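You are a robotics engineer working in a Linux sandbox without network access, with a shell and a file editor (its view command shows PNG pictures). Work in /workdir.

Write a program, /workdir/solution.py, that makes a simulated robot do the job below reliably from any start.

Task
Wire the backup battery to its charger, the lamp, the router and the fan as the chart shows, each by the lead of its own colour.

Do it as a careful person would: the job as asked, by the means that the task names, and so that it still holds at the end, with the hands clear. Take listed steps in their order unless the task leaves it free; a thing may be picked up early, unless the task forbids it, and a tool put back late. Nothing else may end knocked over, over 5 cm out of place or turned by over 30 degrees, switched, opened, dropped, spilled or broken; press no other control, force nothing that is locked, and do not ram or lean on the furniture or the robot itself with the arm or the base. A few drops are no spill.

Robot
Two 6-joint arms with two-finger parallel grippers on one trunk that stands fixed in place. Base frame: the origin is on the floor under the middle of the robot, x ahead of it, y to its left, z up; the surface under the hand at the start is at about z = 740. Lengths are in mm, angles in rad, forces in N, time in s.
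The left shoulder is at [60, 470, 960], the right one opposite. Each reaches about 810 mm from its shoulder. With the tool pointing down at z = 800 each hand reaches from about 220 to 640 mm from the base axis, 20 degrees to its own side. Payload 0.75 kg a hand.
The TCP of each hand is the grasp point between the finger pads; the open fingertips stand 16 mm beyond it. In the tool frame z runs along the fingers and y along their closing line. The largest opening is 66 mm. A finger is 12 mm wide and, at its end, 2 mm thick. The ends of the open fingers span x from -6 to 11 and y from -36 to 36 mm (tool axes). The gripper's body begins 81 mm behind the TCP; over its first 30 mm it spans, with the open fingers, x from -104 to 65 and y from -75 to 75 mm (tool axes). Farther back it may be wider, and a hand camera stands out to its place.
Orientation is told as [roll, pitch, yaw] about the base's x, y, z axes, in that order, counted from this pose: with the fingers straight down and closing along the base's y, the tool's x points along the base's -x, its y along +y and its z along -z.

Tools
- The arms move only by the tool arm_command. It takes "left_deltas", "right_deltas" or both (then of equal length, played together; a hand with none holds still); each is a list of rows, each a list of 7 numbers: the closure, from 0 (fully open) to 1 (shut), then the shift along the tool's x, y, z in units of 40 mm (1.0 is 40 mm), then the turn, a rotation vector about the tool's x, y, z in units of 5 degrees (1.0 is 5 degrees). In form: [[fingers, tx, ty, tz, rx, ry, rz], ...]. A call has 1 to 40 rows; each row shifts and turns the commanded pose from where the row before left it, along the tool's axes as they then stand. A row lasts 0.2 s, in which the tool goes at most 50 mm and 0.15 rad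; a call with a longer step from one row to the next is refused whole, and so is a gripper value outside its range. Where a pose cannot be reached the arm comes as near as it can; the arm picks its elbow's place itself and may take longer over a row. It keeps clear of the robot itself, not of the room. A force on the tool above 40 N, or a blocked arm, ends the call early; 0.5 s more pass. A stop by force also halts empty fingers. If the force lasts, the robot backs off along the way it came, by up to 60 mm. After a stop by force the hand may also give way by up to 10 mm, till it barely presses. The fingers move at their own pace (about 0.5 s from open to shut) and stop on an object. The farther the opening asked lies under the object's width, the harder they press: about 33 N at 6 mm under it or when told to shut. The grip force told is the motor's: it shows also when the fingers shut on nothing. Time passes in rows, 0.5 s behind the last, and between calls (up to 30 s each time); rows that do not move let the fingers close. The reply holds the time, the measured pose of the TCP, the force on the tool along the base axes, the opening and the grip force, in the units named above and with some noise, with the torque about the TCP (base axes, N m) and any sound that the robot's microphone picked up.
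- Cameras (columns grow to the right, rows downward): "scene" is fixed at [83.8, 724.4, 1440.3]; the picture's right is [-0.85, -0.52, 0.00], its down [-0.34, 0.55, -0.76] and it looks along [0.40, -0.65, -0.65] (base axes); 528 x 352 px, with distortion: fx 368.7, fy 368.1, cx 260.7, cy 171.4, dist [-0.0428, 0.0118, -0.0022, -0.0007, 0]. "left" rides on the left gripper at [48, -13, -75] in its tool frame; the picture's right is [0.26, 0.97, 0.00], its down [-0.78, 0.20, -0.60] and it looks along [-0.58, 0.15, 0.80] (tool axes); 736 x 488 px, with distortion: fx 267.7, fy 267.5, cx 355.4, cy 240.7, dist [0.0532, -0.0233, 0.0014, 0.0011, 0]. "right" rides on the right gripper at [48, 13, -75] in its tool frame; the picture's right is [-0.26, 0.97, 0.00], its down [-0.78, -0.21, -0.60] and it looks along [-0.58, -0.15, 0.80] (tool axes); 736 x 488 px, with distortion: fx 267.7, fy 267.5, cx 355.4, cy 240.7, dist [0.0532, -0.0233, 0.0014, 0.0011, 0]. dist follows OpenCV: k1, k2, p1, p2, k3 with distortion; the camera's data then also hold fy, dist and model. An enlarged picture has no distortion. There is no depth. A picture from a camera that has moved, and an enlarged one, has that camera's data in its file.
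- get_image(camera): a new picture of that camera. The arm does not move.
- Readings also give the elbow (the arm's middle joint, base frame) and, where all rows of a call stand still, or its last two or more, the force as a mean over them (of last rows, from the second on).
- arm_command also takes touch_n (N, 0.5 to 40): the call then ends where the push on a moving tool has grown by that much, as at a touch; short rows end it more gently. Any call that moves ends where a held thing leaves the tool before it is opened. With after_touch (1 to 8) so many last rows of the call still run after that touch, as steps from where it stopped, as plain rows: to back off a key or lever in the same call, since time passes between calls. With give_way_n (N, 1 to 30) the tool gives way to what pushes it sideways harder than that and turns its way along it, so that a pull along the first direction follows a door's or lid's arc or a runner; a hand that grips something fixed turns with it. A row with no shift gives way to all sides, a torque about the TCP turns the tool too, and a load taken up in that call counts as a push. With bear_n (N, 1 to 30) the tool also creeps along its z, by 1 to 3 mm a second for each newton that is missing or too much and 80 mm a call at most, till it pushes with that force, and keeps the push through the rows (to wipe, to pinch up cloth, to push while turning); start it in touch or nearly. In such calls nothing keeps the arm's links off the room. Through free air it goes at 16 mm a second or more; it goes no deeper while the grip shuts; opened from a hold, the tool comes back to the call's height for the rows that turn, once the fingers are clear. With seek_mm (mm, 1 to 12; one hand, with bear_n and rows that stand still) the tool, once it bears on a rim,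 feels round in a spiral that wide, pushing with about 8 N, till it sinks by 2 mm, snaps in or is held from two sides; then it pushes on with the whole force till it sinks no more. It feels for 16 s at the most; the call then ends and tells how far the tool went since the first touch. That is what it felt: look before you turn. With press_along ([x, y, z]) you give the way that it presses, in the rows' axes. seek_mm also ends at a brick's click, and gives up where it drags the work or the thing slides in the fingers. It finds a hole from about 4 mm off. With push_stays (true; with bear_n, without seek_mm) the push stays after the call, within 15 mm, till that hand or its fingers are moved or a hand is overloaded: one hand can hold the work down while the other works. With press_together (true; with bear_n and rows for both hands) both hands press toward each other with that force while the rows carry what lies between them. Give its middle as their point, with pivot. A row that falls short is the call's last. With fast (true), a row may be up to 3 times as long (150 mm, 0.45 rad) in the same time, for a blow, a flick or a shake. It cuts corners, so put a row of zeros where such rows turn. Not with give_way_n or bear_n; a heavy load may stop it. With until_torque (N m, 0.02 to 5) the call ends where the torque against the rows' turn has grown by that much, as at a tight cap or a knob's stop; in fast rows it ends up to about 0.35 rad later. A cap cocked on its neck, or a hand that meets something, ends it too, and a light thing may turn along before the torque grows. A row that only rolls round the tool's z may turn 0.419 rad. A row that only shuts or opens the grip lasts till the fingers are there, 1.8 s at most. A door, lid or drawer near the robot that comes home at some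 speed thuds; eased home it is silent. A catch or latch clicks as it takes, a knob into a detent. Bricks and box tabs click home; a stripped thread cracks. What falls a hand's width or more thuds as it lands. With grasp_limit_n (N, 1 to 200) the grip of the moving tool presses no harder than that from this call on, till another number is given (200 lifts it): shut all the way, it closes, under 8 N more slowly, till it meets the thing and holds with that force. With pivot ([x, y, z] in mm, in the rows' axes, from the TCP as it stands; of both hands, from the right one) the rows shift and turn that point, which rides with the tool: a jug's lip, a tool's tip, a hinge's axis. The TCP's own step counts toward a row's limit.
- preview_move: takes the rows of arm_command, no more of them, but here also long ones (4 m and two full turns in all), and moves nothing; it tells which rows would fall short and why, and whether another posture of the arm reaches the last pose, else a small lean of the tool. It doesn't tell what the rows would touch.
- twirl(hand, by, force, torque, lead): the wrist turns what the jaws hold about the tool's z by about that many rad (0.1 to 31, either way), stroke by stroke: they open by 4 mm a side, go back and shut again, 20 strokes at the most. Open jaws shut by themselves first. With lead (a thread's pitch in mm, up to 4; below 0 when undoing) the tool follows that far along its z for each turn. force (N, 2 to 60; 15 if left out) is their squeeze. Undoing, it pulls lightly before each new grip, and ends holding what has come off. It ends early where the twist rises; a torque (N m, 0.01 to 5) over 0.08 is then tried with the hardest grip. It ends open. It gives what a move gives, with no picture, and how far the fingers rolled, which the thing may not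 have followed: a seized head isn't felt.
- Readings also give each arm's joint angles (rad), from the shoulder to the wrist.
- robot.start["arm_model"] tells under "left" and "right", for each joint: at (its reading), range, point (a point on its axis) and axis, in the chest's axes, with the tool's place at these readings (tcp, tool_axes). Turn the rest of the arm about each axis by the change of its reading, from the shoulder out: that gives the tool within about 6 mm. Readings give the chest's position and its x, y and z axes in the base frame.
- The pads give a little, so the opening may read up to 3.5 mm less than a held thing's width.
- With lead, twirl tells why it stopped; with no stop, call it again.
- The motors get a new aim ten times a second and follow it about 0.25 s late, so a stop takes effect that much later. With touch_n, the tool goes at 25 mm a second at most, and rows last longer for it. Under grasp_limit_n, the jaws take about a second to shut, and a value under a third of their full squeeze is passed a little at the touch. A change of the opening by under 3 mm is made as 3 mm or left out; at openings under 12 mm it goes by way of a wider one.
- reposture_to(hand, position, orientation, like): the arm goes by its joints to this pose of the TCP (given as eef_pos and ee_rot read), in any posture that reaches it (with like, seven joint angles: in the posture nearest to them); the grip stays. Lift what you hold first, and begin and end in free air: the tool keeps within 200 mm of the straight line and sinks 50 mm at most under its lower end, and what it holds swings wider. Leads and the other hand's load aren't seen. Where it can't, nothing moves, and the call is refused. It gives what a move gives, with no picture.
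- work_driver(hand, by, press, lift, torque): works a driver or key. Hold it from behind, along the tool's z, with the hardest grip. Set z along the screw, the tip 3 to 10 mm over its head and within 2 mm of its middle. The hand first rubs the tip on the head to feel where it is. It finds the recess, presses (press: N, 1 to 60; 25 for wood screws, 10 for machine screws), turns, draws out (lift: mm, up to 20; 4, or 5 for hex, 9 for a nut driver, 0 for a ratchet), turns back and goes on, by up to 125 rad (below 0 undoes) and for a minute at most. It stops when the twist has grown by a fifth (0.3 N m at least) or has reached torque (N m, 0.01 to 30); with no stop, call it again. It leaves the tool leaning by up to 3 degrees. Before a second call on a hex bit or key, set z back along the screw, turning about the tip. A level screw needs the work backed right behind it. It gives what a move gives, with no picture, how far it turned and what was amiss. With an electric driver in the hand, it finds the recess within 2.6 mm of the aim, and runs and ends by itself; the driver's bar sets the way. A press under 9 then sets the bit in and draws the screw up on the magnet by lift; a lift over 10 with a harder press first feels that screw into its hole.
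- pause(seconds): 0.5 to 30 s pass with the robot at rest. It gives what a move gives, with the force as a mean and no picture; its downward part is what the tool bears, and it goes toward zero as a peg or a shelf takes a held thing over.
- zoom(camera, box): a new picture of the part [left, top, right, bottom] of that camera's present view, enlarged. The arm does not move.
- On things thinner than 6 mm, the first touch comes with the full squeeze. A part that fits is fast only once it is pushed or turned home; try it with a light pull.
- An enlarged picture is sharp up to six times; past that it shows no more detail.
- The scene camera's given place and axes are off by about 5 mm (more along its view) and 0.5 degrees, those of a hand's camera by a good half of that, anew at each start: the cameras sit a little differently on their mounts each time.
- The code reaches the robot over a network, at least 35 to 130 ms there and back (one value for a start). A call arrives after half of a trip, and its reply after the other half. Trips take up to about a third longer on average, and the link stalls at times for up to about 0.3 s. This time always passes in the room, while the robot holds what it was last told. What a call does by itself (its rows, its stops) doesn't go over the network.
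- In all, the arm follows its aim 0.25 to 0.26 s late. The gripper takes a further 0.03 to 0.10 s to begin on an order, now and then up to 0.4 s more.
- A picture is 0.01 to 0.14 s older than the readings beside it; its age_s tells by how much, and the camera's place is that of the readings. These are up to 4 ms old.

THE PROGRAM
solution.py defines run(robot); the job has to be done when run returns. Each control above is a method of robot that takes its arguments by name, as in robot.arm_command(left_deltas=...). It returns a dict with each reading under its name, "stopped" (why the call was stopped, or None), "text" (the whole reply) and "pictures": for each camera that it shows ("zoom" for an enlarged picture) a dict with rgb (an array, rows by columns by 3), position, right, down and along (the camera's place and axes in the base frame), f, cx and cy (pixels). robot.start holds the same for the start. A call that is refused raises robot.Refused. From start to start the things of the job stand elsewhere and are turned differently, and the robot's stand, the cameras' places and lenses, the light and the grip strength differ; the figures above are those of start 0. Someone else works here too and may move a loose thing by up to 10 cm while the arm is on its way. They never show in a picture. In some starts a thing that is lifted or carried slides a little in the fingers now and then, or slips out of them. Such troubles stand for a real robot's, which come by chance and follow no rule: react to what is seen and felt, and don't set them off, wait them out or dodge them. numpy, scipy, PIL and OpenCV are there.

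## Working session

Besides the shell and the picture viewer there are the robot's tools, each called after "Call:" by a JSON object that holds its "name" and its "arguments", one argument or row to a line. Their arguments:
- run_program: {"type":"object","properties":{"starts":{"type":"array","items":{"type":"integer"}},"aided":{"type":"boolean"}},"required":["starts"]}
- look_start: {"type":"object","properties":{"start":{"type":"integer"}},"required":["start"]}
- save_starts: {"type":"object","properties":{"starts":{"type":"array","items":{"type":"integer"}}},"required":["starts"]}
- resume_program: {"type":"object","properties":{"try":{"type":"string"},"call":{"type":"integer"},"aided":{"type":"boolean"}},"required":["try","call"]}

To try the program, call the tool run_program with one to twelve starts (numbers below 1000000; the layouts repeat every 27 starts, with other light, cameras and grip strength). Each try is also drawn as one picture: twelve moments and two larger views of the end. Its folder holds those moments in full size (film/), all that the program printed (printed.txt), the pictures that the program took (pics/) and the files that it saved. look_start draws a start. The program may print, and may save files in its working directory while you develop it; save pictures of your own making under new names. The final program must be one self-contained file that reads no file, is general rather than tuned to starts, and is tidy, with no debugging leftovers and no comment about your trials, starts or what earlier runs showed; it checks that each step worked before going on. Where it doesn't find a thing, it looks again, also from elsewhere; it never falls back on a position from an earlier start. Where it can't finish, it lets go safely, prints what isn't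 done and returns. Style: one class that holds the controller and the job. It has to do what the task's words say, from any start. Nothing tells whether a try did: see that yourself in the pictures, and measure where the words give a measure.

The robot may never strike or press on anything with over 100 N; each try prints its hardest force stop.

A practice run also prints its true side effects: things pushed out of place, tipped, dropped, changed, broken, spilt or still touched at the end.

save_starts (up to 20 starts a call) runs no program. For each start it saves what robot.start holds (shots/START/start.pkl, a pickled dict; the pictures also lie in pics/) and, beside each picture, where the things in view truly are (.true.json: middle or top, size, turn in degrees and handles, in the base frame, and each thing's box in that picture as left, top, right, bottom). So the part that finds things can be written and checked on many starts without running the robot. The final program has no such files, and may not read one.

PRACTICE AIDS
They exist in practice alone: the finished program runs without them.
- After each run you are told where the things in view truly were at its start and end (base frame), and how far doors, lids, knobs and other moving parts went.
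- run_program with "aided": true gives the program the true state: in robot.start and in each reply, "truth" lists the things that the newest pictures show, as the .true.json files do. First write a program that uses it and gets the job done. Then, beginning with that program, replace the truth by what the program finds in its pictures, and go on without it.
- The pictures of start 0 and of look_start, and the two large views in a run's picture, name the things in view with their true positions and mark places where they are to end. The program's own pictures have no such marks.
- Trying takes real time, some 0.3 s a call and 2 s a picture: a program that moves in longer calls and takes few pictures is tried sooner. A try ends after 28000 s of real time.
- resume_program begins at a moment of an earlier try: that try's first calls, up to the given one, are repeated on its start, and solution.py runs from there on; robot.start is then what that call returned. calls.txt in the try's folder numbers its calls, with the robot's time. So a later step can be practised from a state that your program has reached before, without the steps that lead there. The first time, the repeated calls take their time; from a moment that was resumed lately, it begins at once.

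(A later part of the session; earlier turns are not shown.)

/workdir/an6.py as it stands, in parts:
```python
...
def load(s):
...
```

View /workdir/tmp/a.png

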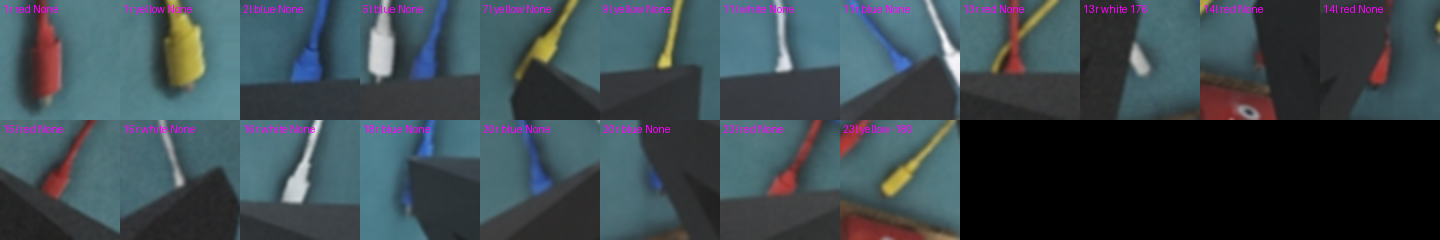

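```bash
cd /workdir && ls && cat src/a_head.py src/b_vision.py
```

```text
__pycache__
an1.py
an2.py
an3.py
an4.py
an5.py
an6.py
an7.py
dev.py
geo.py
kin.py
mont.py
pics
r1.py
ring0.py
runs
sh.py
shots
solution.py
src
start0
tmp
tv.py
v0.py
v1.py
"""Wires the backup battery to its charger, the lamp, the router and the fan.

The hands' cameras find the socket rings and, from them, the board and the arms' own errors.
Each plug is then taken from the table, measured in the fingers, steered onto its socket by
sight and pushed home. Lengths are in mm, angles in rad, forces in N.
"""
from types import SimpleNamespace as NS

import cv2
import numpy as np
from scipy.ndimage import gaussian_filter1d
from scipy.optimize import least_squares
from scipy.spatial.transform import Rotation

UP = np.array([0.0, 0.0, 1.0])
FINGERS_DOWN = np.diag([-1.0, 1.0, -1.0])
JOINTS = [0, 1, 3, 4, 5, 6]
SIDE = {"left": 1, "right": -1}
TABLE = 740.0

# The sockets from left to right: name, place along the board, colour of the face, lead.
SOCKETS = [("charger", 348.0, "red", "red"), ("lamp", 209.5, "yellow", "yellow"),
           ("battery CHARGE", 78.0, "black", "red"), ("battery LAMP", 26.0, "black", "yellow"),
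           ("battery ROUTER", -26.0, "black", "white"), ("battery FAN", -78.0, "black", "blue"),
           ("router", -211.5, "white", "white"), ("fan", -349.0, "blue", "blue")]
ALONG = np.array([s[1] for s in SOCKETS])
SOCKET_HEIGHT, RING, HOLE = 45.0, 9.1, 3.25

# A plug: a pin, a round body, and a boot that tapers to the cord.
PIN, BODY, BOOT = 10.0, 30.0, 10.0
BODY_R, BOOT_R, BOOT_END_R, CORD_R, BEVEL = 6.43, 4.46, 2.97, 2.25, 0.75
# Points of its outline: part (body, boot, front rim, rear rim, boot's end), side, place on the part.
OUTLINE = np.array([(part, side, t) for side in (1, -1) for part, places in enumerate(
    [(0.04, 0.96, 20), (0.1, 0.92, 8), (0.05, 0.9, 10), (0.15, 1.1, 8), (0.15, 0.8, 4)]) for t in np.linspace(*places)])
TINT = {"red": (1.0, -1.0, 0.0), "yellow": (0.7, 0.3, -1.0), "blue": (-0.3, -0.7, 1.0), "white": (1.0, 0.0, 0.0)}


def unit(v):
    return v / np.maximum(np.linalg.norm(v, axis=-1, keepdims=True), 1e-9)


def turn(vector):
    """Rotation matrix of a rotation vector."""
    return cv2.Rodrigues(np.asarray(vector, float))[0]


def turn_of(matrix):
    """Rotation vector of a rotation matrix."""
    return Rotation.from_matrix(matrix).as_rotvec()


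def heading(yaw, rise=0.0):
    return np.array([np.cos(yaw) * np.cos(rise), np.sin(yaw) * np.cos(rise), np.sin(rise)])


def yaw_of(v):
    return np.arctan2(v[1], v[0])


def attitude(yaw, lean, roll=0.0):
    """Tool axes with the fingertips leaning ahead along yaw, rolled about that direction."""
    return turn([0, 0, yaw]) @ turn([roll, 0, 0]) @ turn([0, -lean, 0]) @ FINGERS_DOWN


def spokes(normal, count):
    """Unit vectors round a normal."""
    first = unit(np.cross(UP, normal))
    a = np.arange(count)[:, None] * 2 * np.pi / count
    return np.cos(a) * first + np.sin(a) * np.cross(normal, first)


def project(view, points):
    local = (points - view.p) @ view.R
    return local[..., :2] / np.maximum(local[..., 2:], 1e-3) * view.f + view.c


def sight(view, pixel):
    return unit(view.R @ np.append((pixel - view.c) / view.f, 1.0))


def in_picture(view, pixels, margin=3):
    return ((pixels > margin) & (pixels < np.array(view.rgb.shape[1::-1]) - 1 - margin)).all(-1)


def sample(image, pixels):
    grid = pixels.reshape(-1, pixels.shape[-2], 2).astype(np.float32)
    found = cv2.remap(image, grid, None, cv2.INTER_LINEAR, borderMode=cv2.BORDER_REPLICATE)
    return found.reshape(pixels.shape[:-1] + image.shape[2:])


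def slopes(image, pixels, normals, reach):
    """Offsets along the normals, and the picture's slope at each."""
    count = int(max(reach, 1.5) * 3) + 9
    offsets = np.arange(-count, count + 1) / 3
    line = pixels[:, None] + normals[:, None] * offsets[:, None]
    across = normals[:, None, ::-1] * [1, -1]
    profile = sum(sample(image, line + k * across) for k in (-1, 0, 1)) / 3
    return offsets[8:-8], gaussian_filter1d(profile, 3, axis=1, order=1)[:, 8:-8] * 3


def peaks(offsets, slope):
    """Place and height of each row's highest peak."""
    k = slope[:, 1:-1].argmax(1) + 1
    a, b, c = (slope[np.arange(len(k)), k + j] for j in (-1, 0, 1))
    return offsets[k] + np.clip((a - c) / np.minimum(2 * (a - 2 * b + c), -1e-6), -1, 1) / 3, b


def robust_step(jacobian, offsets, weights, scale, firmness, drift):
    """Outlier-proof step of an outline's pose towards measured edges, held by a prior."""
    step = np.zeros(jacobian.shape[1])
    for _ in range(5):
        w = weights / (1 + ((offsets - jacobian @ step) / scale) ** 2)
        step = np.linalg.solve(jacobian.T @ (jacobian * w[:, None]) + firmness,
                               jacobian.T @ (w * offsets) - firmness @ drift)
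    return step, offsets - jacobian @ step


def colour_masks(rgb):
    """Where the picture shows the colour of each lead, and of the table."""
    hue, sat, val = cv2.split(cv2.cvtColor(cv2.GaussianBlur(rgb, (0, 0), 0.7) / 255, cv2.COLOR_RGB2HSV))
    table = (hue > 155) & (hue < 207) & (sat > 0.2) & (val > 0.12)
    level = np.median(val[table]) if table.sum() > 50 else 0.45
    return {"red": ((hue < 14) | (hue > 340)) & (sat > 0.4) & (val > 0.15),
            "yellow": (hue > 40) & (hue < 68) & (sat > 0.42) & (val > 0.25),
            "blue": (hue > 211) & (hue < 245) & (sat > 0.45) & (val > 0.18),
            "white": (sat < 0.2) & (val > 1.0 * level), "table": table}


def face_colour(rgb):
    r, g, b = rgb
    if r > 1.7 * g and r > 50:
        return "red"
    if min(r, g) > 1.5 * b and r > 70:
        return "yellow"
    if b > 1.7 * r and b > 1.4 * g and b > 60:
        return "blue"
    return "white" if min(rgb) > 90 else "black"


def fit_ring(view, centre, normal, play=0.15, reaches=(2, 1.5, 1, 0.6, 0.4, 0.4), depth=50.0, hidden=None):
    """Fits a socket's ring and hole. play and depth tell how far normal and distance are trusted."""
    count = 72
    start = np.r_[centre, yaw_of(normal), np.arcsin(normal[2])]
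    radii = np.repeat([RING, HOLE], count)[:, None]
    ray = unit(centre - view.p)
    firmness = np.diag([4e-4, 4e-4, 4e-4, (0.5 / play) ** 2, (0.5 / play) ** 2])
    firmness[:3, :3] += np.outer(ray, ray) * (0.5 / depth) ** 2

    def outline(x, wider=0.0):
        return project(view, x[:3] + np.tile(spokes(heading(*x[3:]), count), (2, 1)) * (radii + wider))

    x = start.copy()
    for reach in reaches:
        pixels = outline(x)
        outward = outline(x, 1.0) - pixels
        scale = np.linalg.norm(outward, axis=1).mean()
        tangent = np.concatenate([np.roll(u, 1, 0) - np.roll(u, -1, 0) for u in np.split(pixels, 2)])
        normals = unit(tangent[:, ::-1] * [1, -1])
        normals *= np.sign((normals * outward).sum(1))[:, None]
        free = in_picture(view, pixels) & (True if hidden is None else sample(hidden, pixels) < 0.5)
        if free[:count].sum() < 6 or scale > 40:
            return None
        inner, outer = (sample(view.rgb, outline(x, d))[:count][free[:count]] for d in (-2.2, 2.2))
        step_up = outer - inner
        strong = np.linalg.norm(step_up, axis=1) >= np.median(np.linalg.norm(step_up, axis=1))
        offsets, slope = slopes(view.rgb, pixels, normals, reach * scale)
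        found, height = peaks(offsets, np.r_[slope[:count] @ unit(np.median(step_up[strong], axis=0)),
                                             slope[count:].sum(2) / 3 ** 0.5])
        seen = free & (height > 2)
        jacobian = np.array([((outline(x + e * 1e-4) - pixels) * normals).sum(1) / 1e-4 for e in np.eye(5)]).T
        step, rest = robust_step(jacobian, found, seen * np.repeat([1, 0.3], count),
                                 max(0.4, reach * scale / 4), firmness, x - start)
        x += step
    good = seen & (np.abs(rest) < max(0.6, 0.12 * scale))
    return NS(centre=x[:3], normal=heading(*x[3:]), rim=good[:count].mean(), hole=good[count:].mean(),
              size=scale * RING, face=face_colour(np.median(outer, axis=0)))


def find_rings(view):
    """All socket rings that the picture shows whole: dark spots in an even, lighter collar."""
    grey = cv2.GaussianBlur(view.rgb.min(2), (0, 0), 0.7)
    circle = spokes(heading(0), 16)
    spots = []
    for level in range(24, 170, 12):
        _, labels, stats, centres = cv2.connectedComponentsWithStats((grey < level).astype(np.uint8))
        area, box = stats[:, 4], stats[:, 2:4]
        for i in np.flatnonzero((area >= 10) & (area < 9000) & (area > 0.45 * box.prod(1))
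                                & (box.max(1) < 3 * box.min(1))):
            x, y, w, h, _ = stats[i]
            spread = np.cov(np.argwhere(labels[y:y + h, x:x + w] == i)[:, ::-1].T) + np.eye(2) / 12
            shape = 2 * np.linalg.cholesky(spread)
            if abs(area[i] / (np.pi * np.linalg.det(shape)) - 1) < 0.08:
                tones = sample(grey, centres[i] + np.multiply.outer([0.4, 1.7, 2.1], circle[:, 1:] @ shape.T))
                spots.append((np.percentile(tones[1:], 10) - tones[0].mean() - 2 * tones[1:].std(), centres[i], shape))
    rings, tried = [], []
    for score, pixel, shape in sorted(spots, key=lambda s: -s[0]):
        ray = sight(view, pixel)
        if score < 12 or ray[0] < 0.35 or ray[2] > 0.1 or any(np.linalg.norm(pixel - t) < 4 for t in tried):
            continue
        tried.append(pixel)
        model = project(view, view.p + ray * 200 + circle * HOLE)
        distance = 200 * np.sqrt(np.sqrt(np.linalg.det(2 * np.cov(model.T, bias=True))) / np.linalg.det(shape))
        fits = [fit_ring(view, view.p + ray * distance * k, heading(0)) for k in (1, 0.8, 1.2)]
        ring = max(filter(None, fits), key=lambda r: r.rim, default=None)
        if ring and ring.rim > 0.75 and ring.size > 6 and abs(ring.centre[2] - TABLE - SOCKET_HEIGHT) < 80:
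            rings.append(ring)
    return rings


def name_rings(rings):
    """Pairs of socket number and ring, by the faces' colours and the rings' spacing."""
    readings = set()
    for anchor in rings:
        for k in range(len(SOCKETS)):
            places = [ALONG[k] + np.sign(r.centre[1] - anchor.centre[1]) * np.linalg.norm(r.centre - anchor.centre)
                      for r in rings]
            nearest = [int(np.abs(place - ALONG).argmin()) for place in places]
            readings.add(tuple((j, i) for i, j in enumerate(nearest)
                               if abs(places[i] - ALONG[j]) < 14 and SOCKETS[j][2] == rings[i].face))
    best = [r for r in readings if len(r) == max(map(len, readings))]
    return [(j, rings[i]) for j, i in best[0]] if len(best) == 1 else []


def plug_outline(view, front, axis):
    """Points of the silhouettes of plugs with these front faces and axes: pixels and outward normals."""
    front, axis = front[..., None, :], axis[..., None, :]
    ahead = ((view.p - front) * axis).sum(-1, keepdims=True)
    toward = view.p - front - ahead * axis
    away = np.linalg.norm(toward, axis=-1, keepdims=True) + 1e-6
    toward = toward / away
    part, side, t = (OUTLINE[:, i:i + 1] for i in range(3))
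    taper = (BOOT_R - BOOT_END_R) / BOOT
    on_body = np.arccos(np.clip(BODY_R / away, -1, 1))
    on_boot = np.arccos(np.clip((BOOT_R + taper * (ahead + BODY)) / away, -1, 1))
    parts = [part == i for i in range(5)]
    place = np.select(parts, [-t * (BODY - BEVEL), -BODY - t * BOOT, 0, 0.3 * BEVEL - BODY, -BODY - BOOT])
    radius = np.select(parts, [BODY_R, BOOT_R - taper * t * BOOT, BODY_R, BODY_R - 0.3 * BEVEL, BOOT_END_R])
    angle = side * np.select(parts, [on_body, on_boot, np.where(ahead < 0, t * on_body, np.pi - t * (np.pi - on_body)),
                                     on_body - t * np.sign(ahead + BODY), on_boot - t * np.sign(ahead + BODY + BOOT)])
    radial = np.cos(angle) * toward + np.sin(angle) * np.cross(axis, toward)
    points = front + place * axis + radius * radial
    tangent = np.where(part >= 2, np.cross(axis, radial), axis + parts[1] * taper * radial)
    pixels = project(view, points)
    normals = unit(project(view, points + 0.01 * tangent) - pixels)[..., ::-1] * [1, -1]
    core = project(view, front - axis * np.where(parts[1] | parts[4], BODY + BOOT / 2, BODY / 2))
    return pixels, normals * np.sign(((pixels - core) * normals).sum(-1, keepdims=True))


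def plug_hulls(view, front, axis):
    """Convex outlines in the picture of a plug's body, its boot and the start of its cord."""
    rim = spokes(axis, 24)
    rings = [((0, BODY_R), (BODY - BEVEL, BODY_R)), ((BODY, BOOT_R), (BODY + BOOT, BOOT_END_R)),
             ((BODY + BOOT, CORD_R), (BODY + BOOT + 15, CORD_R + 0.5))]
    return [cv2.convexHull(np.concatenate([project(view, front - s * axis + r * rim) for s, r in ends])
                           .astype(np.float32)) for ends in rings]


def best_guess(view, colour, fronts, axes, use, band):
    """The candidate pose whose outline best parts the plug's colour from what is round it."""
    tint = cv2.GaussianBlur(view.rgb @ np.float32(TINT[colour]), (0, 0), max(0.7, band / 3))
    pixels, normals = plug_outline(view, fronts, axes)
    pixels, normals = pixels[:, use], normals[:, use]
    contrast = sample(tint, pixels - band * normals) - sample(tint, pixels + band * normals)
    best = np.argmax(np.tanh(contrast / 40).mean(1))
    return fronts[best], axes[best]


def fit_plug(view, colour, front, axis, firmness, reaches, use=True):
    """Fits a plug's outline. firmness holds place, yaw and rise to their starting values."""
    tint = view.rgb @ np.float32(TINT[colour])
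    start = np.r_[front, yaw_of(axis), np.arcsin(axis[2])]
    x = start.copy()
    for reach in reaches:
        scale = view.f / np.linalg.norm(x[:3] - view.p)
        if not 0.3 < scale < 40:
            return None
        trials = x + np.r_[np.zeros((1, 5)), np.eye(5) * 1e-4]
        outlines, normals = plug_outline(view, trials[:, :3], heading(*trials[:, 3:].T).T)
        pixels, normals = outlines[0], normals[0]
        hulls = plug_hulls(view, x[:3], heading(*x[3:]))
        bare = np.array([all(cv2.pointPolygonTest(hull, tuple(u), False) < 0 for hull in hulls)
                         for u in pixels + 0.6 * scale * normals])
        bare &= in_picture(view, pixels) & use
        offsets, slope = slopes(tint, pixels, normals, reach * scale)
        found, height = peaks(offsets, -slope)
        seen = bare & (height > 2.5)
        jacobian = ((outlines[1:] - pixels) * normals).sum(2).T / 1e-4
        step, rest = robust_step(jacobian, found, seen, max(0.5, reach * scale / 4), firmness, x - start)
        x += step
    good = seen & (np.abs(rest) < max(0.8, 0.2 * scale))
    shares = [good[OUTLINE[:, 0] == i].sum() / max(3, bare[OUTLINE[:, 0] == i].sum()) for i in range(5)]
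    return NS(colour=colour, front=x[:3], axis=heading(*x[3:]), match=good.sum() / max(30, bare.sum()),
              shares=shares, scale=scale)


def lying_plug(view, colour, middle, yaw):
    """The plug that lies near a place on the table, pointing along yaw or against it."""
    scale = view.f / np.linalg.norm(middle - view.p)
    firmness = np.diag([0.02, 0.02, 0.6, 1.0, 30.0]) ** 2
    rng = np.random.default_rng(0)
    fits = []
    for way in (yaw, yaw + np.pi):
        axes = heading(way + rng.normal(0, 0.2, 400), np.zeros(400)).T
        fronts = middle + axes * (BODY / 2 + rng.normal(0, 3, (400, 1))) + rng.normal(0, 1.5, (400, 3)) * [1, 1, 0]
        front, axis = best_guess(view, colour, fronts, axes, OUTLINE[:, 0] < 3, 1.5 * scale)
        fits.append(fit_plug(view, colour, front, axis, firmness, (2.5, 2, 1.5, 1, 0.7, 0.5)))
    return max(filter(None, fits), key=lambda p: p.match + 0.3 * p.shares[1], default=None)


def top_view(view, low, high, height):
    """The picture as seen from above, one pixel a mm, on a level plane; rows run along x."""
    x, y = np.meshgrid(np.arange(low[0], high[0]), np.arange(low[1], high[1]), indexing="ij")
    pixels = project(view, np.stack([x, y, np.full(x.shape, height)], -1))
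    return sample(view.rgb, pixels) * in_picture(view, pixels)[..., None].astype(np.float32)


def find_plugs(view, colour, low, high):
    """The plugs of one colour that lie on the table within a rectangle."""
    level = TABLE + BODY_R
    masks = colour_masks(top_view(view, low, high, level))
    solid = cv2.morphologyEx(masks[colour].astype(np.uint8), cv2.MORPH_CLOSE, np.ones((2, 2), np.uint8))
    width = cv2.distanceTransform(solid, cv2.DIST_L2, 5)
    on_table = cv2.blur(masks["table"].astype(np.float32), (61, 61))
    count, labels, stats, _ = cv2.connectedComponentsWithStats((width > 4.3).astype(np.uint8))
    plugs = []
    for i in range(1, count):
        cells = np.argwhere(labels == i)
        if not 12 < len(cells) < 900 or on_table[tuple(cells.T)].mean() < 0.2:
            continue
        long_way = np.linalg.eigh(np.cov(cells.T))[1][:, 1]
        plug = lying_plug(view, colour, np.append(cells.mean(0) + low, level), yaw_of(long_way))
        if plug and plug.match > 0.55 and abs(plug.front[2] - level) < 25:
            plugs.append(plug)
    return plugs
```

```bash
cd /workdir && cat kin.py dev.py r1.py an6.py sh.py mont.py geo.py; cat solution.py
```

```text
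import numpy as np
from scipy.spatial.transform import Rotation as Rot
R0=np.diag([-1.,1,-1])
def rot(rpy): return Rot.from_euler('xyz',rpy).as_matrix()@R0
def rv(v): return Rot.from_rotvec(v).as_matrix()
def lg(R): return Rot.from_matrix(R).as_rotvec()
J6=[0,1,3,4,5,6]
class Arm:
    def __init__(s,start,h):
        m=start['arm_model'][h];c=np.array(start['chest position'])
        s.at=np.array(m['at'])[J6];s.pt=np.array(m['point'])[J6]+c;s.ax=np.array(m['axis'])[J6];s.ax/=np.linalg.norm(s.ax,axis=1,keepdims=True)
        s.tcp=np.array(m['tcp'])+c;s.R=Rot.from_matrix(np.array(m['tool_axes']).T).as_matrix();s.rng=np.array(m['range'])[J6]
    def fk(s,q):
        R=np.eye(3);t=np.zeros(3);P=[];A=[]
        for i in range(6):
            P.append(R@s.pt[i]+t);A.append(R@s.ax[i])
            Q=rv(s.ax[i]*(q[i]-s.at[i]));t=t+R@(s.pt[i]-Q@s.pt[i]);R=R@Q
        p=R@s.tcp+t;A=np.array(A)
        return p,R@s.R,np.vstack([np.cross(A,p-np.array(P)).T,A.T])
    def ik(s,p,R,q):
        q=np.array(q,float)
        for _ in range(50):
            a,B,J=s.fk(q);e=np.r_[p-a,200*lg(R@B.T)];J=J*np.array([1,1,1,200,200,200])[:,None]
            if np.linalg.norm(e)<1e-3:break
            d=np.linalg.solve(J.T@J+1*np.eye(6),J.T@e);q+=d*min(1,0.3/np.abs(d).max())
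        return q
import numpy as np, pickle
from kin import *
from geo import *
np.set_printoptions(precision=3,suppress=True,linewidth=200)
class Dev:
    def __init__(s,robot):
        s.robot=robot;s.log=[];s.r=robot.start
        s.A={h:Arm(robot.start,h) for h in('left','right')}
        s.cmd={h:(np.array(robot.start[h+'_eef_pos']),rot(robot.start[h+'_ee_rot'])) for h in s.A}
        s.g={h:0 for h in s.A}
    def pose(s,h): return np.array(s.r[h+'_eef_pos']),rot(s.r[h+'_ee_rot'])
    def q(s,h): return s.A[h].ik(*s.pose(h),np.array(s.r[h+'_joint angles'])[J6])
    def go(s,h,p,R1,g=None,step=30,hold=2,tag='go',n=1,**k):
        if g is not None:s.g[h]=g
        g=s.g[h]
        p0,Ra=s.cmd[h];p=np.array(p,float)
        if np.shape(R1)==(3,):R1=rot(R1)
        w=lg(Ra.T@R1)
        n=int(max(n,np.ceil(np.linalg.norm(p-p0)/step),np.ceil(np.linalg.norm(w)/0.12)))
        rows=[[g,*((Ra@rv(w*i/n)).T@(p-p0)/n/40),*(np.degrees(w)/n/5)] for i in range(n)]+[[g,0,0,0,0,0,0]]*hold
        r=s.r=s.robot.arm_command(**{h+'_deltas':[[float(x) for x in w] for w in rows]},**k)
        s.cmd[h]=(p,R1);s.log.append((tag,r,h,s.cmd[h]))
        if r['stopped']:print('STOP',r['text'])
        return r
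    def img(s,c,box=None,tag='img'):
        r=s.robot.get_image(camera=c) if box is None else s.robot.zoom(camera=c,box=[int(b) for b in box])
        s.log.append((tag,r,c,box));return list(r['pictures'].values())[0]
    def save(s): pickle.dump(s.log,open('log.pkl','wb'))
import numpy as np, cv2, pickle
from types import SimpleNamespace as NS
from scipy.ndimage import gaussian_filter1d
from scipy.spatial.transform import Rotation as Rot
RING,HOLE=9.07,3.25
def unit(v): return v/np.linalg.norm(v,axis=-1,keepdims=True)
def mkview(p):
    rgb=p['rgb'];K=np.array([[p['f'],0,p['cx']],[0,p.get('fy',p['f']),p['cy']],[0,0,1.]]);N=K.copy();N[1,1]=p['f']
    if 'dist' in p:
        rgb=cv2.remap(rgb,*cv2.initUndistortRectifyMap(K,np.array(p['dist'],float),None,N,rgb.shape[1::-1],cv2.CV_32FC1),cv2.INTER_CUBIC)
    return NS(rgb=rgb.astype(np.float32),f=p['f'],c=np.array([p['cx'],p['cy']]),p=np.array(p['position'],float),R=Rot.from_matrix(np.array([p['right'],p['down'],p['along']]).T).as_matrix())
def project(v,X):
    Y=(X-v.p)@v.R;return Y[...,:2]/np.maximum(Y[...,2:],1e-3)*v.f+v.c
def sight(v,u):
    u=np.asarray(u,float);return unit(np.concatenate([(u-v.c)/v.f,np.ones(u.shape[:-1]+(1,))],-1)@v.R.T)
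def sample(img,u):
    f=u.reshape(-1,u.shape[-2],2).astype(np.float32)
    return cv2.remap(img,f,None,cv2.INTER_LINEAR,borderMode=cv2.BORDER_REPLICATE).reshape(u.shape[:-1]+img.shape[2:])
def heading(a,b=0.): return np.array([np.cos(a)*np.cos(b),np.sin(a)*np.cos(b),np.sin(b)])
def spokes(n,k):
    e=unit(np.cross([0,0,1],n));a=np.arange(k)*2*np.pi/k
    return np.cos(a)[:,None]*e+np.sin(a)[:,None]*np.cross(n,e)
def blobs(v):
    g=cv2.GaussianBlur(v.rgb.min(2),(0,0),.7);out=[]
    a=np.arange(16)*np.pi/8;circ=np.c_[np.cos(a),np.sin(a)]
    for t in range(24,170,12):
        n,lab,st,cen=cv2.connectedComponentsWithStats((g<t).astype(np.uint8))
        for i in np.flatnonzero((st[:,4]>=10)&(st[:,4]<9000)&(st[:,4]>.45*st[:,2]*st[:,3])&(st[:,2:4].max(1)<3*st[:,2:4].min(1))):
            x,y,w,h,area=st[i];P=np.argwhere(lab[y:y+h,x:x+w]==i)[:,::-1];C=np.cov(P.T)+np.eye(2)/12
            if abs(area/(4*np.pi*np.sqrt(np.linalg.det(C)))-1)>.08: continue
            L=2*np.linalg.cholesky(C)
            z=sample(g,cen[i]+np.array([.4,1.7,2.1])[:,None,None]*(circ@L.T))
            sc=np.percentile(z[1:],10)-z[0].mean()-2*z[1:].std()
            if sc>15: out.append((sc,cen[i],L))
    out.sort(key=lambda o:-o[0]);keep=[]
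    for o in out:
        if all(np.linalg.norm(o[1]-k[1])>4 for k in keep): keep.append(o)
    return keep
def fit_ring(v,C,yaw,tilt=0.,turn=.1,widths=(1.5,1.,.6,.4,.4),hole=None):
    x0=np.r_[C,yaw,tilt];x=x0.copy();K=72
    rad=np.repeat([RING,hole or HOLE],K)[:,None]
    def pts(x,dr=0): return x[:3]+np.tile(spokes(heading(*x[3:]),K),(2,1))*(rad+dr)
    for w in widths:
        u=project(v,pts(x));out=project(v,pts(x,.1))-u;scale=np.linalg.norm(out,axis=1).mean()*10
        t=np.concatenate([np.roll(a,1,0)-np.roll(a,-1,0) for a in(u[:K],u[K:])]);n=unit(t[:,::-1]*[1,-1]);n*=np.sign((n*out).sum(1))[:,None]
        m=int(max(w*scale,1.5)*3)+9;s=np.arange(-m,m+1)/3
        pr=sample(v.rgb,u[:,None]+n[:,None]*s[:,None]);D=gaussian_filter1d(pr,3,axis=1,order=1)*3
        way=unit(np.median(pr[:K,-4:].mean(1)-pr[:K,:4].mean(1),axis=0)+1e-6)
        D=np.r_[D[:K]@way,D[K:].sum(2)/3**.5][:,8:-8];k=D[:,1:-1].argmax(1)+1;i=np.arange(2*K)
        a,b,c=D[i,k-1],D[i,k],D[i,k+1];off=s[8:-8][k]+np.clip((a-c)/np.minimum(2*(a-2*b+c),-1e-6),-1,1)/3
        ok=(b>2)&(u>2).all(1)&(u<np.array(v.rgb.shape[1::-1])-3).all(1)
        J=np.array([((project(v,pts(x+e*1e-4))-u)*n).sum(1)/1e-4 for e in np.eye(5)]).T
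        dx=np.zeros(5);P=np.diag([.02,.02,.02,.5/turn,.5/turn])**2
        for _ in range(4):
            r=off-J@dx;W=ok/(1+(r/max(.4,w*scale/4))**2)*np.repeat([1,.2],K)
            dx=np.linalg.solve(J.T@(J*W[:,None])+P,J.T@(W*off)-P@((x-x0)*[0,0,0,1,1]))
        x+=dx
    good=ok&(np.abs(r)<max(.6,.12*scale))
    return NS(C=x[:3],yaw=x[3],tilt=x[4],outer=good[:K].mean(),inner=good[K:].mean(),holeoff=np.median(r[K:])/scale,px=scale*RING,
              face=np.median(sample(v.rgb,project(v,pts(x,3))[:K]),axis=0))
def find_rings(v):
    out=[]
    for sc,u,L in blobs(v):
        d=sight(v,u);n=heading(0)
        if d@n<.35 or d[2]>0.1: continue
        e=project(v,v.p+d*200+spokes(n,16)*HOLE);size=np.sqrt(np.sqrt(np.linalg.det(2*np.cov(e.T,bias=True)))/np.linalg.det(L))
        best=None
        for k in(.8,1,1.2):
            r=fit_ring(v,v.p+d*200*size*k,0,turn=.15,widths=(2,1.5,1,.6,.4,.4))
            if best is None or r.outer>best.outer:best=r
        if best.outer>.7 and abs(best.C[2]-772)<60 and best.px>6: out.append(best)
    return out
if __name__=='__main__':
    from mont import mont
    import time
    np.set_printoptions(precision=1,suppress=True,linewidth=200)
    L=pickle.load(open('runs/008_start9/log.pkl','rb'));ims=[]
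    for e in L:
        if e[0]=='img' and e[2]=='right':
            v=mkview(list(e[1]['pictures'].values())[0]);t=time.time();R=find_rings(v);im=v.rgb.astype(np.uint8)
            print(len(ims),'%.1fs'%(time.time()-t),' | '.join('%s %.0f %.0f %.2f %.2f'%(r.C,np.degrees(r.yaw),np.degrees(r.tilt),r.outer,r.holeoff) for r in sorted(R,key=lambda r:r.C[1])))
            for r in R: cv2.polylines(im,[project(v,r.C+spokes(heading(r.yaw,r.tilt),20)*RING*1.3).astype(np.int32)],True,(0,255,0),2)
            ims.append(cv2.resize(im[::-1,::-1],(490,325),interpolation=cv2.INTER_AREA))
    mont(ims,3,'tmp/a.png',range(len(ims)))
from r1 import *
from kin import Arm,rot,rv,lg,J6
from scipy.optimize import least_squares
np.set_printoptions(precision=2,suppress=True,linewidth=200)
LAY=np.array([348,210,78,26,-26,-78,-210,-348.]);COL='rykkkkwb'
def colour(f):
    r,g,b=f
    if r>1.7*g and r>60:return 'r'
    if g>1.5*b and r>g*.9 and r>70:return 'y'
    if b>1.6*r and b>70:return 'b'
    return 'w' if min(f)>90 else 'k'
def label(G):
    H=[]
    for g in G:
        for k in range(8):
            if COL[k]!=colour(g.face):continue
            t=[np.sign(a.C[1]-g.C[1])*np.linalg.norm(a.C-g.C)+LAY[k] for a in G]
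            ks=tuple(int(np.abs(x-LAY).argmin()) for x in t)
            H.append(tuple(j if abs(x-LAY[j])<14 and COL[j]==colour(a.face) else -1 for j,x,a in zip(ks,t,G)))
    if not H:return None
    n=max(sum(j>=0 for j in h) for h in H);H={h for h in H if sum(j>=0 for j in h)==n}
    return H.pop() if len(H)==1 else None
def load(s):
    L=pickle.load(open(f'runs/008_start{s}/log.pkl','rb'));S=L[0][1];A={h:Arm(S,h) for h in('left','right')};O=[];n=0
    for e in L[1:]:
        if e[0]=='go':r=e[1];n+=1
        else:
            h=e[2];v=mkview(list(e[1]['pictures'].values())[0]);p,R=np.array(r[h+'_eef_pos']),rot(r[h+'_ee_rot']);q=A[h].ik(p,R,np.array(r[h+'_joint angles'])[J6])
            G=find_rings(v);ks=label(G)
            if ks is None: continue
            for g,k in zip(G,ks):
                if k>=0:O.append(NS(i=n,k=k,h=h,p=p,R=R,q=q,J=A[h].fk(q)[2],C=g.C,n=heading(g.yaw,g.tilt),cam=v.p,px=g.px,face=g.face,ho=g.holeoff))
    return O
for s in(0,9,17,22):
    O=load(s)
    def res(x,raw=False):
        n=heading(x[3]);e=np.array([-n[1],n[0],0]);out=[]
        for o in O:
            z=x[21:33] if o.h=='left' else x[33:45];d=o.J@z[6:]
            Q=rv(d[3:])@o.R@rv(z[:3])@o.R.T;t=o.p+d[:3]+o.R@z[3:6]
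            cam=t+Q@(o.cam-o.p);w=Q@(o.C-o.cam)*x[4];D=np.linalg.norm(w);u=w/D
            r=cam+w-(x[:3]+e*(LAY[o.k]+x[5+o.k])+n*x[13+o.k]);al=r@u
            out.append(np.r_[(r-al*u)/(1 if raw else .3+D/600),al/(1 if raw else .5+D*.15/o.px),np.cross(Q@o.n,n)[1:]*(57.3 if raw else 1/(.005+.4/o.px))])
        if raw:return np.array(out)
        pri=np.r_[[1/.015]*3,[1/4]*3,1/np.radians([1.5,1,1,4,3,2])]
        return np.r_[np.ravel(out),x[5:21]/5,x[21:33]*pri,x[33:45]*pri]
    x=np.zeros(45);x[:5]=[550,np.median([o.C[1]-LAY[o.k] for o in O]),780,0,1]
    r=least_squares(res,x,loss='soft_l1',x_scale='jac');x=r.x;E=res(x,True)
    print(s,len(O),'cost %.0f'%r.cost,x[:3],'yaw %.1f scale %.4f'%(np.degrees(x[3]),x[4]),'rms',E.std(0),'mean',E.mean(0))
    for z in(x[21:33],x[33:45]):print('    ',np.degrees(z[:3]),z[3:6],np.degrees(z[6:]))
    print('  along',(LAY+x[5:13]-x[7:11].mean())/x[4],'normal',x[13:21]-x[15:19].mean(),'hole',np.median([o.ho for o in O if o.px>25]))
    if s==22:
      for i in sorted({o.i for o in O}):
        m=[k for k,o in enumerate(O) if o.i==i];print('      ',i,O[m[0]].q,len(m),E[m].mean(0))
import sys,glob
from mont import *
run=sorted(glob.glob('runs/'+(sys.argv[1] if '_' in sys.argv[1] else '%03d_*'%int(sys.argv[1]))))[0]
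F=sorted(glob.glob(run+'/pics/*.png'))
F=[f for f in F if not f.split('/')[-1].startswith('000')]
sel=eval('np.arange(len(F))['+sys.argv[2]+']') if len(sys.argv)>2 else range(len(F))
ims=[np.array(Image.open(F[i]).convert('RGB')) for i in sel]
ims=[i if 'scene' in F[k] else i[::-1,::-1].copy() for i,k in zip(ims,sel)]
cols=int(sys.argv[3]) if len(sys.argv)>3 else 2
if cols>2: ims=[np.array(Image.fromarray(i).resize((1500//cols,int(i.shape[0]*1500/cols/i.shape[1])),Image.LANCZOS)) for i in ims]
mont(ims,cols,'tmp/a.png',[f'{k} '+F[k].split('/')[-1] for k in sel]);print(len(F))
import pickle,sys,numpy as np
from PIL import Image,ImageDraw
def mont(ims,cols,fn,labels=None):
    w=max(i.shape[1] for i in ims);h=max(i.shape[0] for i in ims)
    rows=(len(ims)+cols-1)//cols
    M=Image.new('RGB',(w*cols,h*rows))
    d=ImageDraw.Draw(M)
    for k,i in enumerate(ims):
        M.paste(Image.fromarray(i),(w*(k%cols),h*(k//cols)))
        if labels: d.text((w*(k%cols)+3,h*(k//cols)+3),str(labels[k]),fill=(255,0,255))
    M.save(fn)
if __name__=='__main__':
    D=[pickle.load(open(f'shots/{s}/start.pkl','rb')) for s in range(27)]
    for g in range(3):
        mont([D[s]['pictures']['scene']['rgb'] for s in range(9*g,9*g+9)],3,f'tmp/scene{g}.png',range(9*g,9*g+9))
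    for s in range(27):
        d=D[s];p=d['pictures']
        print(s,d['left_eef_pos'],d['right_eef_pos'],p['scene']['position'],p['scene']['f'],p['scene']['rgb'].shape,p['left']['f'],p['left']['rgb'].shape,p['left']['dist'],d['chest position'])
import numpy as np, cv2, pickle
from scipy.spatial.transform import Rotation as Rot
R0=np.diag([-1.,1,-1])
def camR(p): 
    R=np.array([p['right'],p['down'],p['along']]).T
    return Rot.from_matrix(R).as_matrix()
def K(p): return np.array([[p['f'],0,p['cx']],[0,p.get('fy',p['f']),p['cy']],[0,0,1.]])
def ray(p,uv):
    d=np.array(p.get('dist',np.zeros(5)),float)
    n=cv2.undistortPoints(np.array(uv,float).reshape(-1,1,2),K(p),d).reshape(-1,2)
    v=np.c_[n,np.ones(len(n))]@camR(p).T
    return v/np.linalg.norm(v,axis=1,keepdims=True)
def proj(p,X):
    d=np.array(p.get('dist',np.zeros(5)),float)
    Y=(np.array(X,float).reshape(-1,3)-p['position'])@camR(p)
    return cv2.projectPoints(Y,np.zeros(3),np.zeros(3),K(p),d)[0].reshape(-1,2)
def tri(obs):
    A=np.zeros((3,3));b=np.zeros(3)
    for p,uv in obs:
        v=ray(p,uv)[0];M=np.eye(3)-np.outer(v,v);A+=M;b+=M@p['position']
    return np.linalg.solve(A,b)
import sys; sys.path.insert(0,'/workdir')
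from dev import *
def run(robot):
    d=Dev(robot);d.log.append(('start',robot.start))
    d.go('right',[400,-100,950],[0,-.5,0])
    d.go('left',[480,520,960],[0,-.3,-.7]);d.go('left',[560,470,960],Rot.from_euler('yz',[-.5,-1.45]).as_matrix()@R0)
    d.go('right',[470,-40,830],[0,-.52,0],g=.8)
    d.img('left');d.img('left',[250,170,526,353])
    d.go('left',[480,480,960],[0,-.3,-1.]);d.go('left',[380,330,880],Rot.from_euler('yz',[-.55,-1.45]).as_matrix()@R0)
    d.img('left');d.img('left',[250,200,526,383])
    d.go('left',[350,400,960],[0,-.3,0])
    d.go('right',[400,-200,960],[0,-.3,0],g=0)
    d.go('right',[480,-460,960],[0,-.3,.7]);d.go('right',[560,-440,960],Rot.from_euler('yz',[-.5,1.45]).as_matrix()@R0)
    d.img('right');d.img('right',[210,150,486,333])
    d.save()
```

View /workdir/start0/pics/000_scene.png

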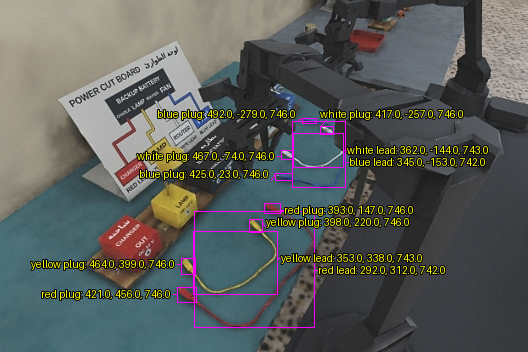

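```bash
cd /workdir && python sh.py 7 "::2" 3; ls runs/007_start0 ; python - <<'E'
import pickle
S=pickle.load(open('shots/0/start.pkl','rb'))
print(S.keys()); import pprint; pprint.pprint(S['arm_model'],width=200)
E
cat tv.py; nproc
```

```text
9
calls.txt
film
film.png
log.pkl
pics
printed.txt
solution.py
dict_keys(['stopped', 'text', 't', 'left_eef_pos', 'left_ee_rot', 'left_wrist_force', 'left_wrist_torque', 'left_opening', 'left_finger_force', 'left_joint angles', 'left_elbow', 'right_eef_pos', 'right_ee_rot', 'right_wrist_force', 'right_wrist_torque', 'right_opening', 'right_finger_force', 'right_joint angles', 'right_elbow', 'chest position', 'chest axes', 'pictures', 'arm_model'])
{'left': {'at': [0.57491, -0.02478, 0.0, 1.74201, -0.0007, 1.43693, 0.57386],
          'axis': [[0.0, 0.0, -1.0], [0.5437, 0.8393, 0.0], [0.0, 0.0, 0.0], [0.5437, 0.8393, 0.0], [-0.8303, 0.5379, 0.1459], [0.5438, 0.8392, 0.0008], [0.0101, -0.0075, 0.9999]],
          'point': [[60.0, 470.0, -48.0], [60.0, 470.0, 0.0], [60.0, 470.0, 0.0], [103.7, 441.7, 301.4], [269.8, 334.1, 272.2], [352.8, 280.3, 257.6], [351.7, 281.1, 152.9]],
          'range': [[-3.05433, 3.05433], [-1.81514, 1.22173], [0.0, 0.0], [0.03491, 3.10669], [-3.05433, 3.05433], [-1.8326, 2.19911], [-3.05433, 3.05433]],
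          'slides': [False, False, False, False, False, False, False],
          'tcp': [350.9, 281.8, 57.9],
          'tool_axes': [[-1.0, 0.0003, 0.0094], [0.0004, 1.0, 0.0075], [-0.0094, 0.0075, -0.9999]]},
 'right': {'at': [0.943, 0.4688, 0.0, 1.12609, -0.00122, 1.55788, 0.94352],
           'axis': [[0.0, 0.0, 1.0], [-0.8093, 0.5874, 0.0], [0.0, 0.0, 0.0], [-0.8093, 0.5874, 0.0], [0.5872, 0.8091, -0.0241], [-0.8093, 0.5874, -0.0012], [-0.0057, -0.0098, -0.9999]],
           'point': [[60.0, -470.0, -48.1], [60.0, -470.0, 0.0], [60.0, -470.0, 0.0], [170.8, -317.3, 240.7], [288.3, -155.5, 235.9], [347.0, -74.6, 233.5], [346.4, -75.6, 128.7]],
           'range': [[-3.05433, 3.05433], [-1.81514, 1.22173], [0.0, 0.0], [0.03491, 3.10669], [-3.05433, 3.05433], [-1.8326, 2.19911], [-3.05433, 3.05433]],
           'slides': [False, False, False, False, False, False, False],
           'tcp': [345.9, -76.5, 33.8],
           'tool_axes': [[-1.0, 0.0013, 0.0049], [0.0013, 1.0, -0.0098], [-0.0049, -0.0098, -0.9999]]}}
exec(open('src/a_head.py').read()+open('src/b_vision.py').read())
import pickle,json,time
from r1 import mkview
from an2 import fit
np.set_printoptions(precision=1,suppress=True,linewidth=200)
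from mont import mont
tot=0;miss=[];errs=[];ims=[];t0=time.time()
for s in range(27):
    d=pickle.load(open(f'shots/{s}/start.pkl','rb'))
    for c in['left','right']:
        T=[t for t in json.load(open(f'shots/{s}/pics/000_{c}.true.json'))['things']]
        v=mkview(d['pictures'][c]);T=[t for t in T if 'plug' in t['name'] and 'box' in t]
        for col in TINT:
            P=find_plugs(v,col,np.array([200,-600]),np.array([560,600]))
            for t in T:
                b=np.array(t['box'])
                if t['name'].startswith(col):
                    m=[p for p in P if np.linalg.norm(project(v,p.front-15*p.axis)-(b[:2]+b[2:])/2)<16]
                    P=[p for p in P if not any(p is x for x in m)]
                    if m: e=(np.degrees(yaw_of(m[0].axis))-t['yaw']-90+180)%360-180;errs.append((e,m[0].match))
                    if b.min()>8 and b[2]<728 and b[3]<480 and (not m or abs(e)>15):
                        miss.append((s,c,col,round(e) if m else None));x,y=(b[:2]+b[2:])//2;ims.append(cv2.resize(cv2.getRectSubPix(v.rgb.clip(0,255).astype(np.uint8),(60,60),(float(x),float(y))),(120,120)))
            for p in P: print('false',s,c,col,p.front,round(p.match,2))
print(len(errs),'match pct',np.percentile(np.array(errs)[:,1],[2,10,50])*100,time.time()-t0)
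mont(ims,12,'tmp/a.png',[f'{m[0]}{m[1][0]} {m[2]} {m[3]}' for m in miss])
2
```

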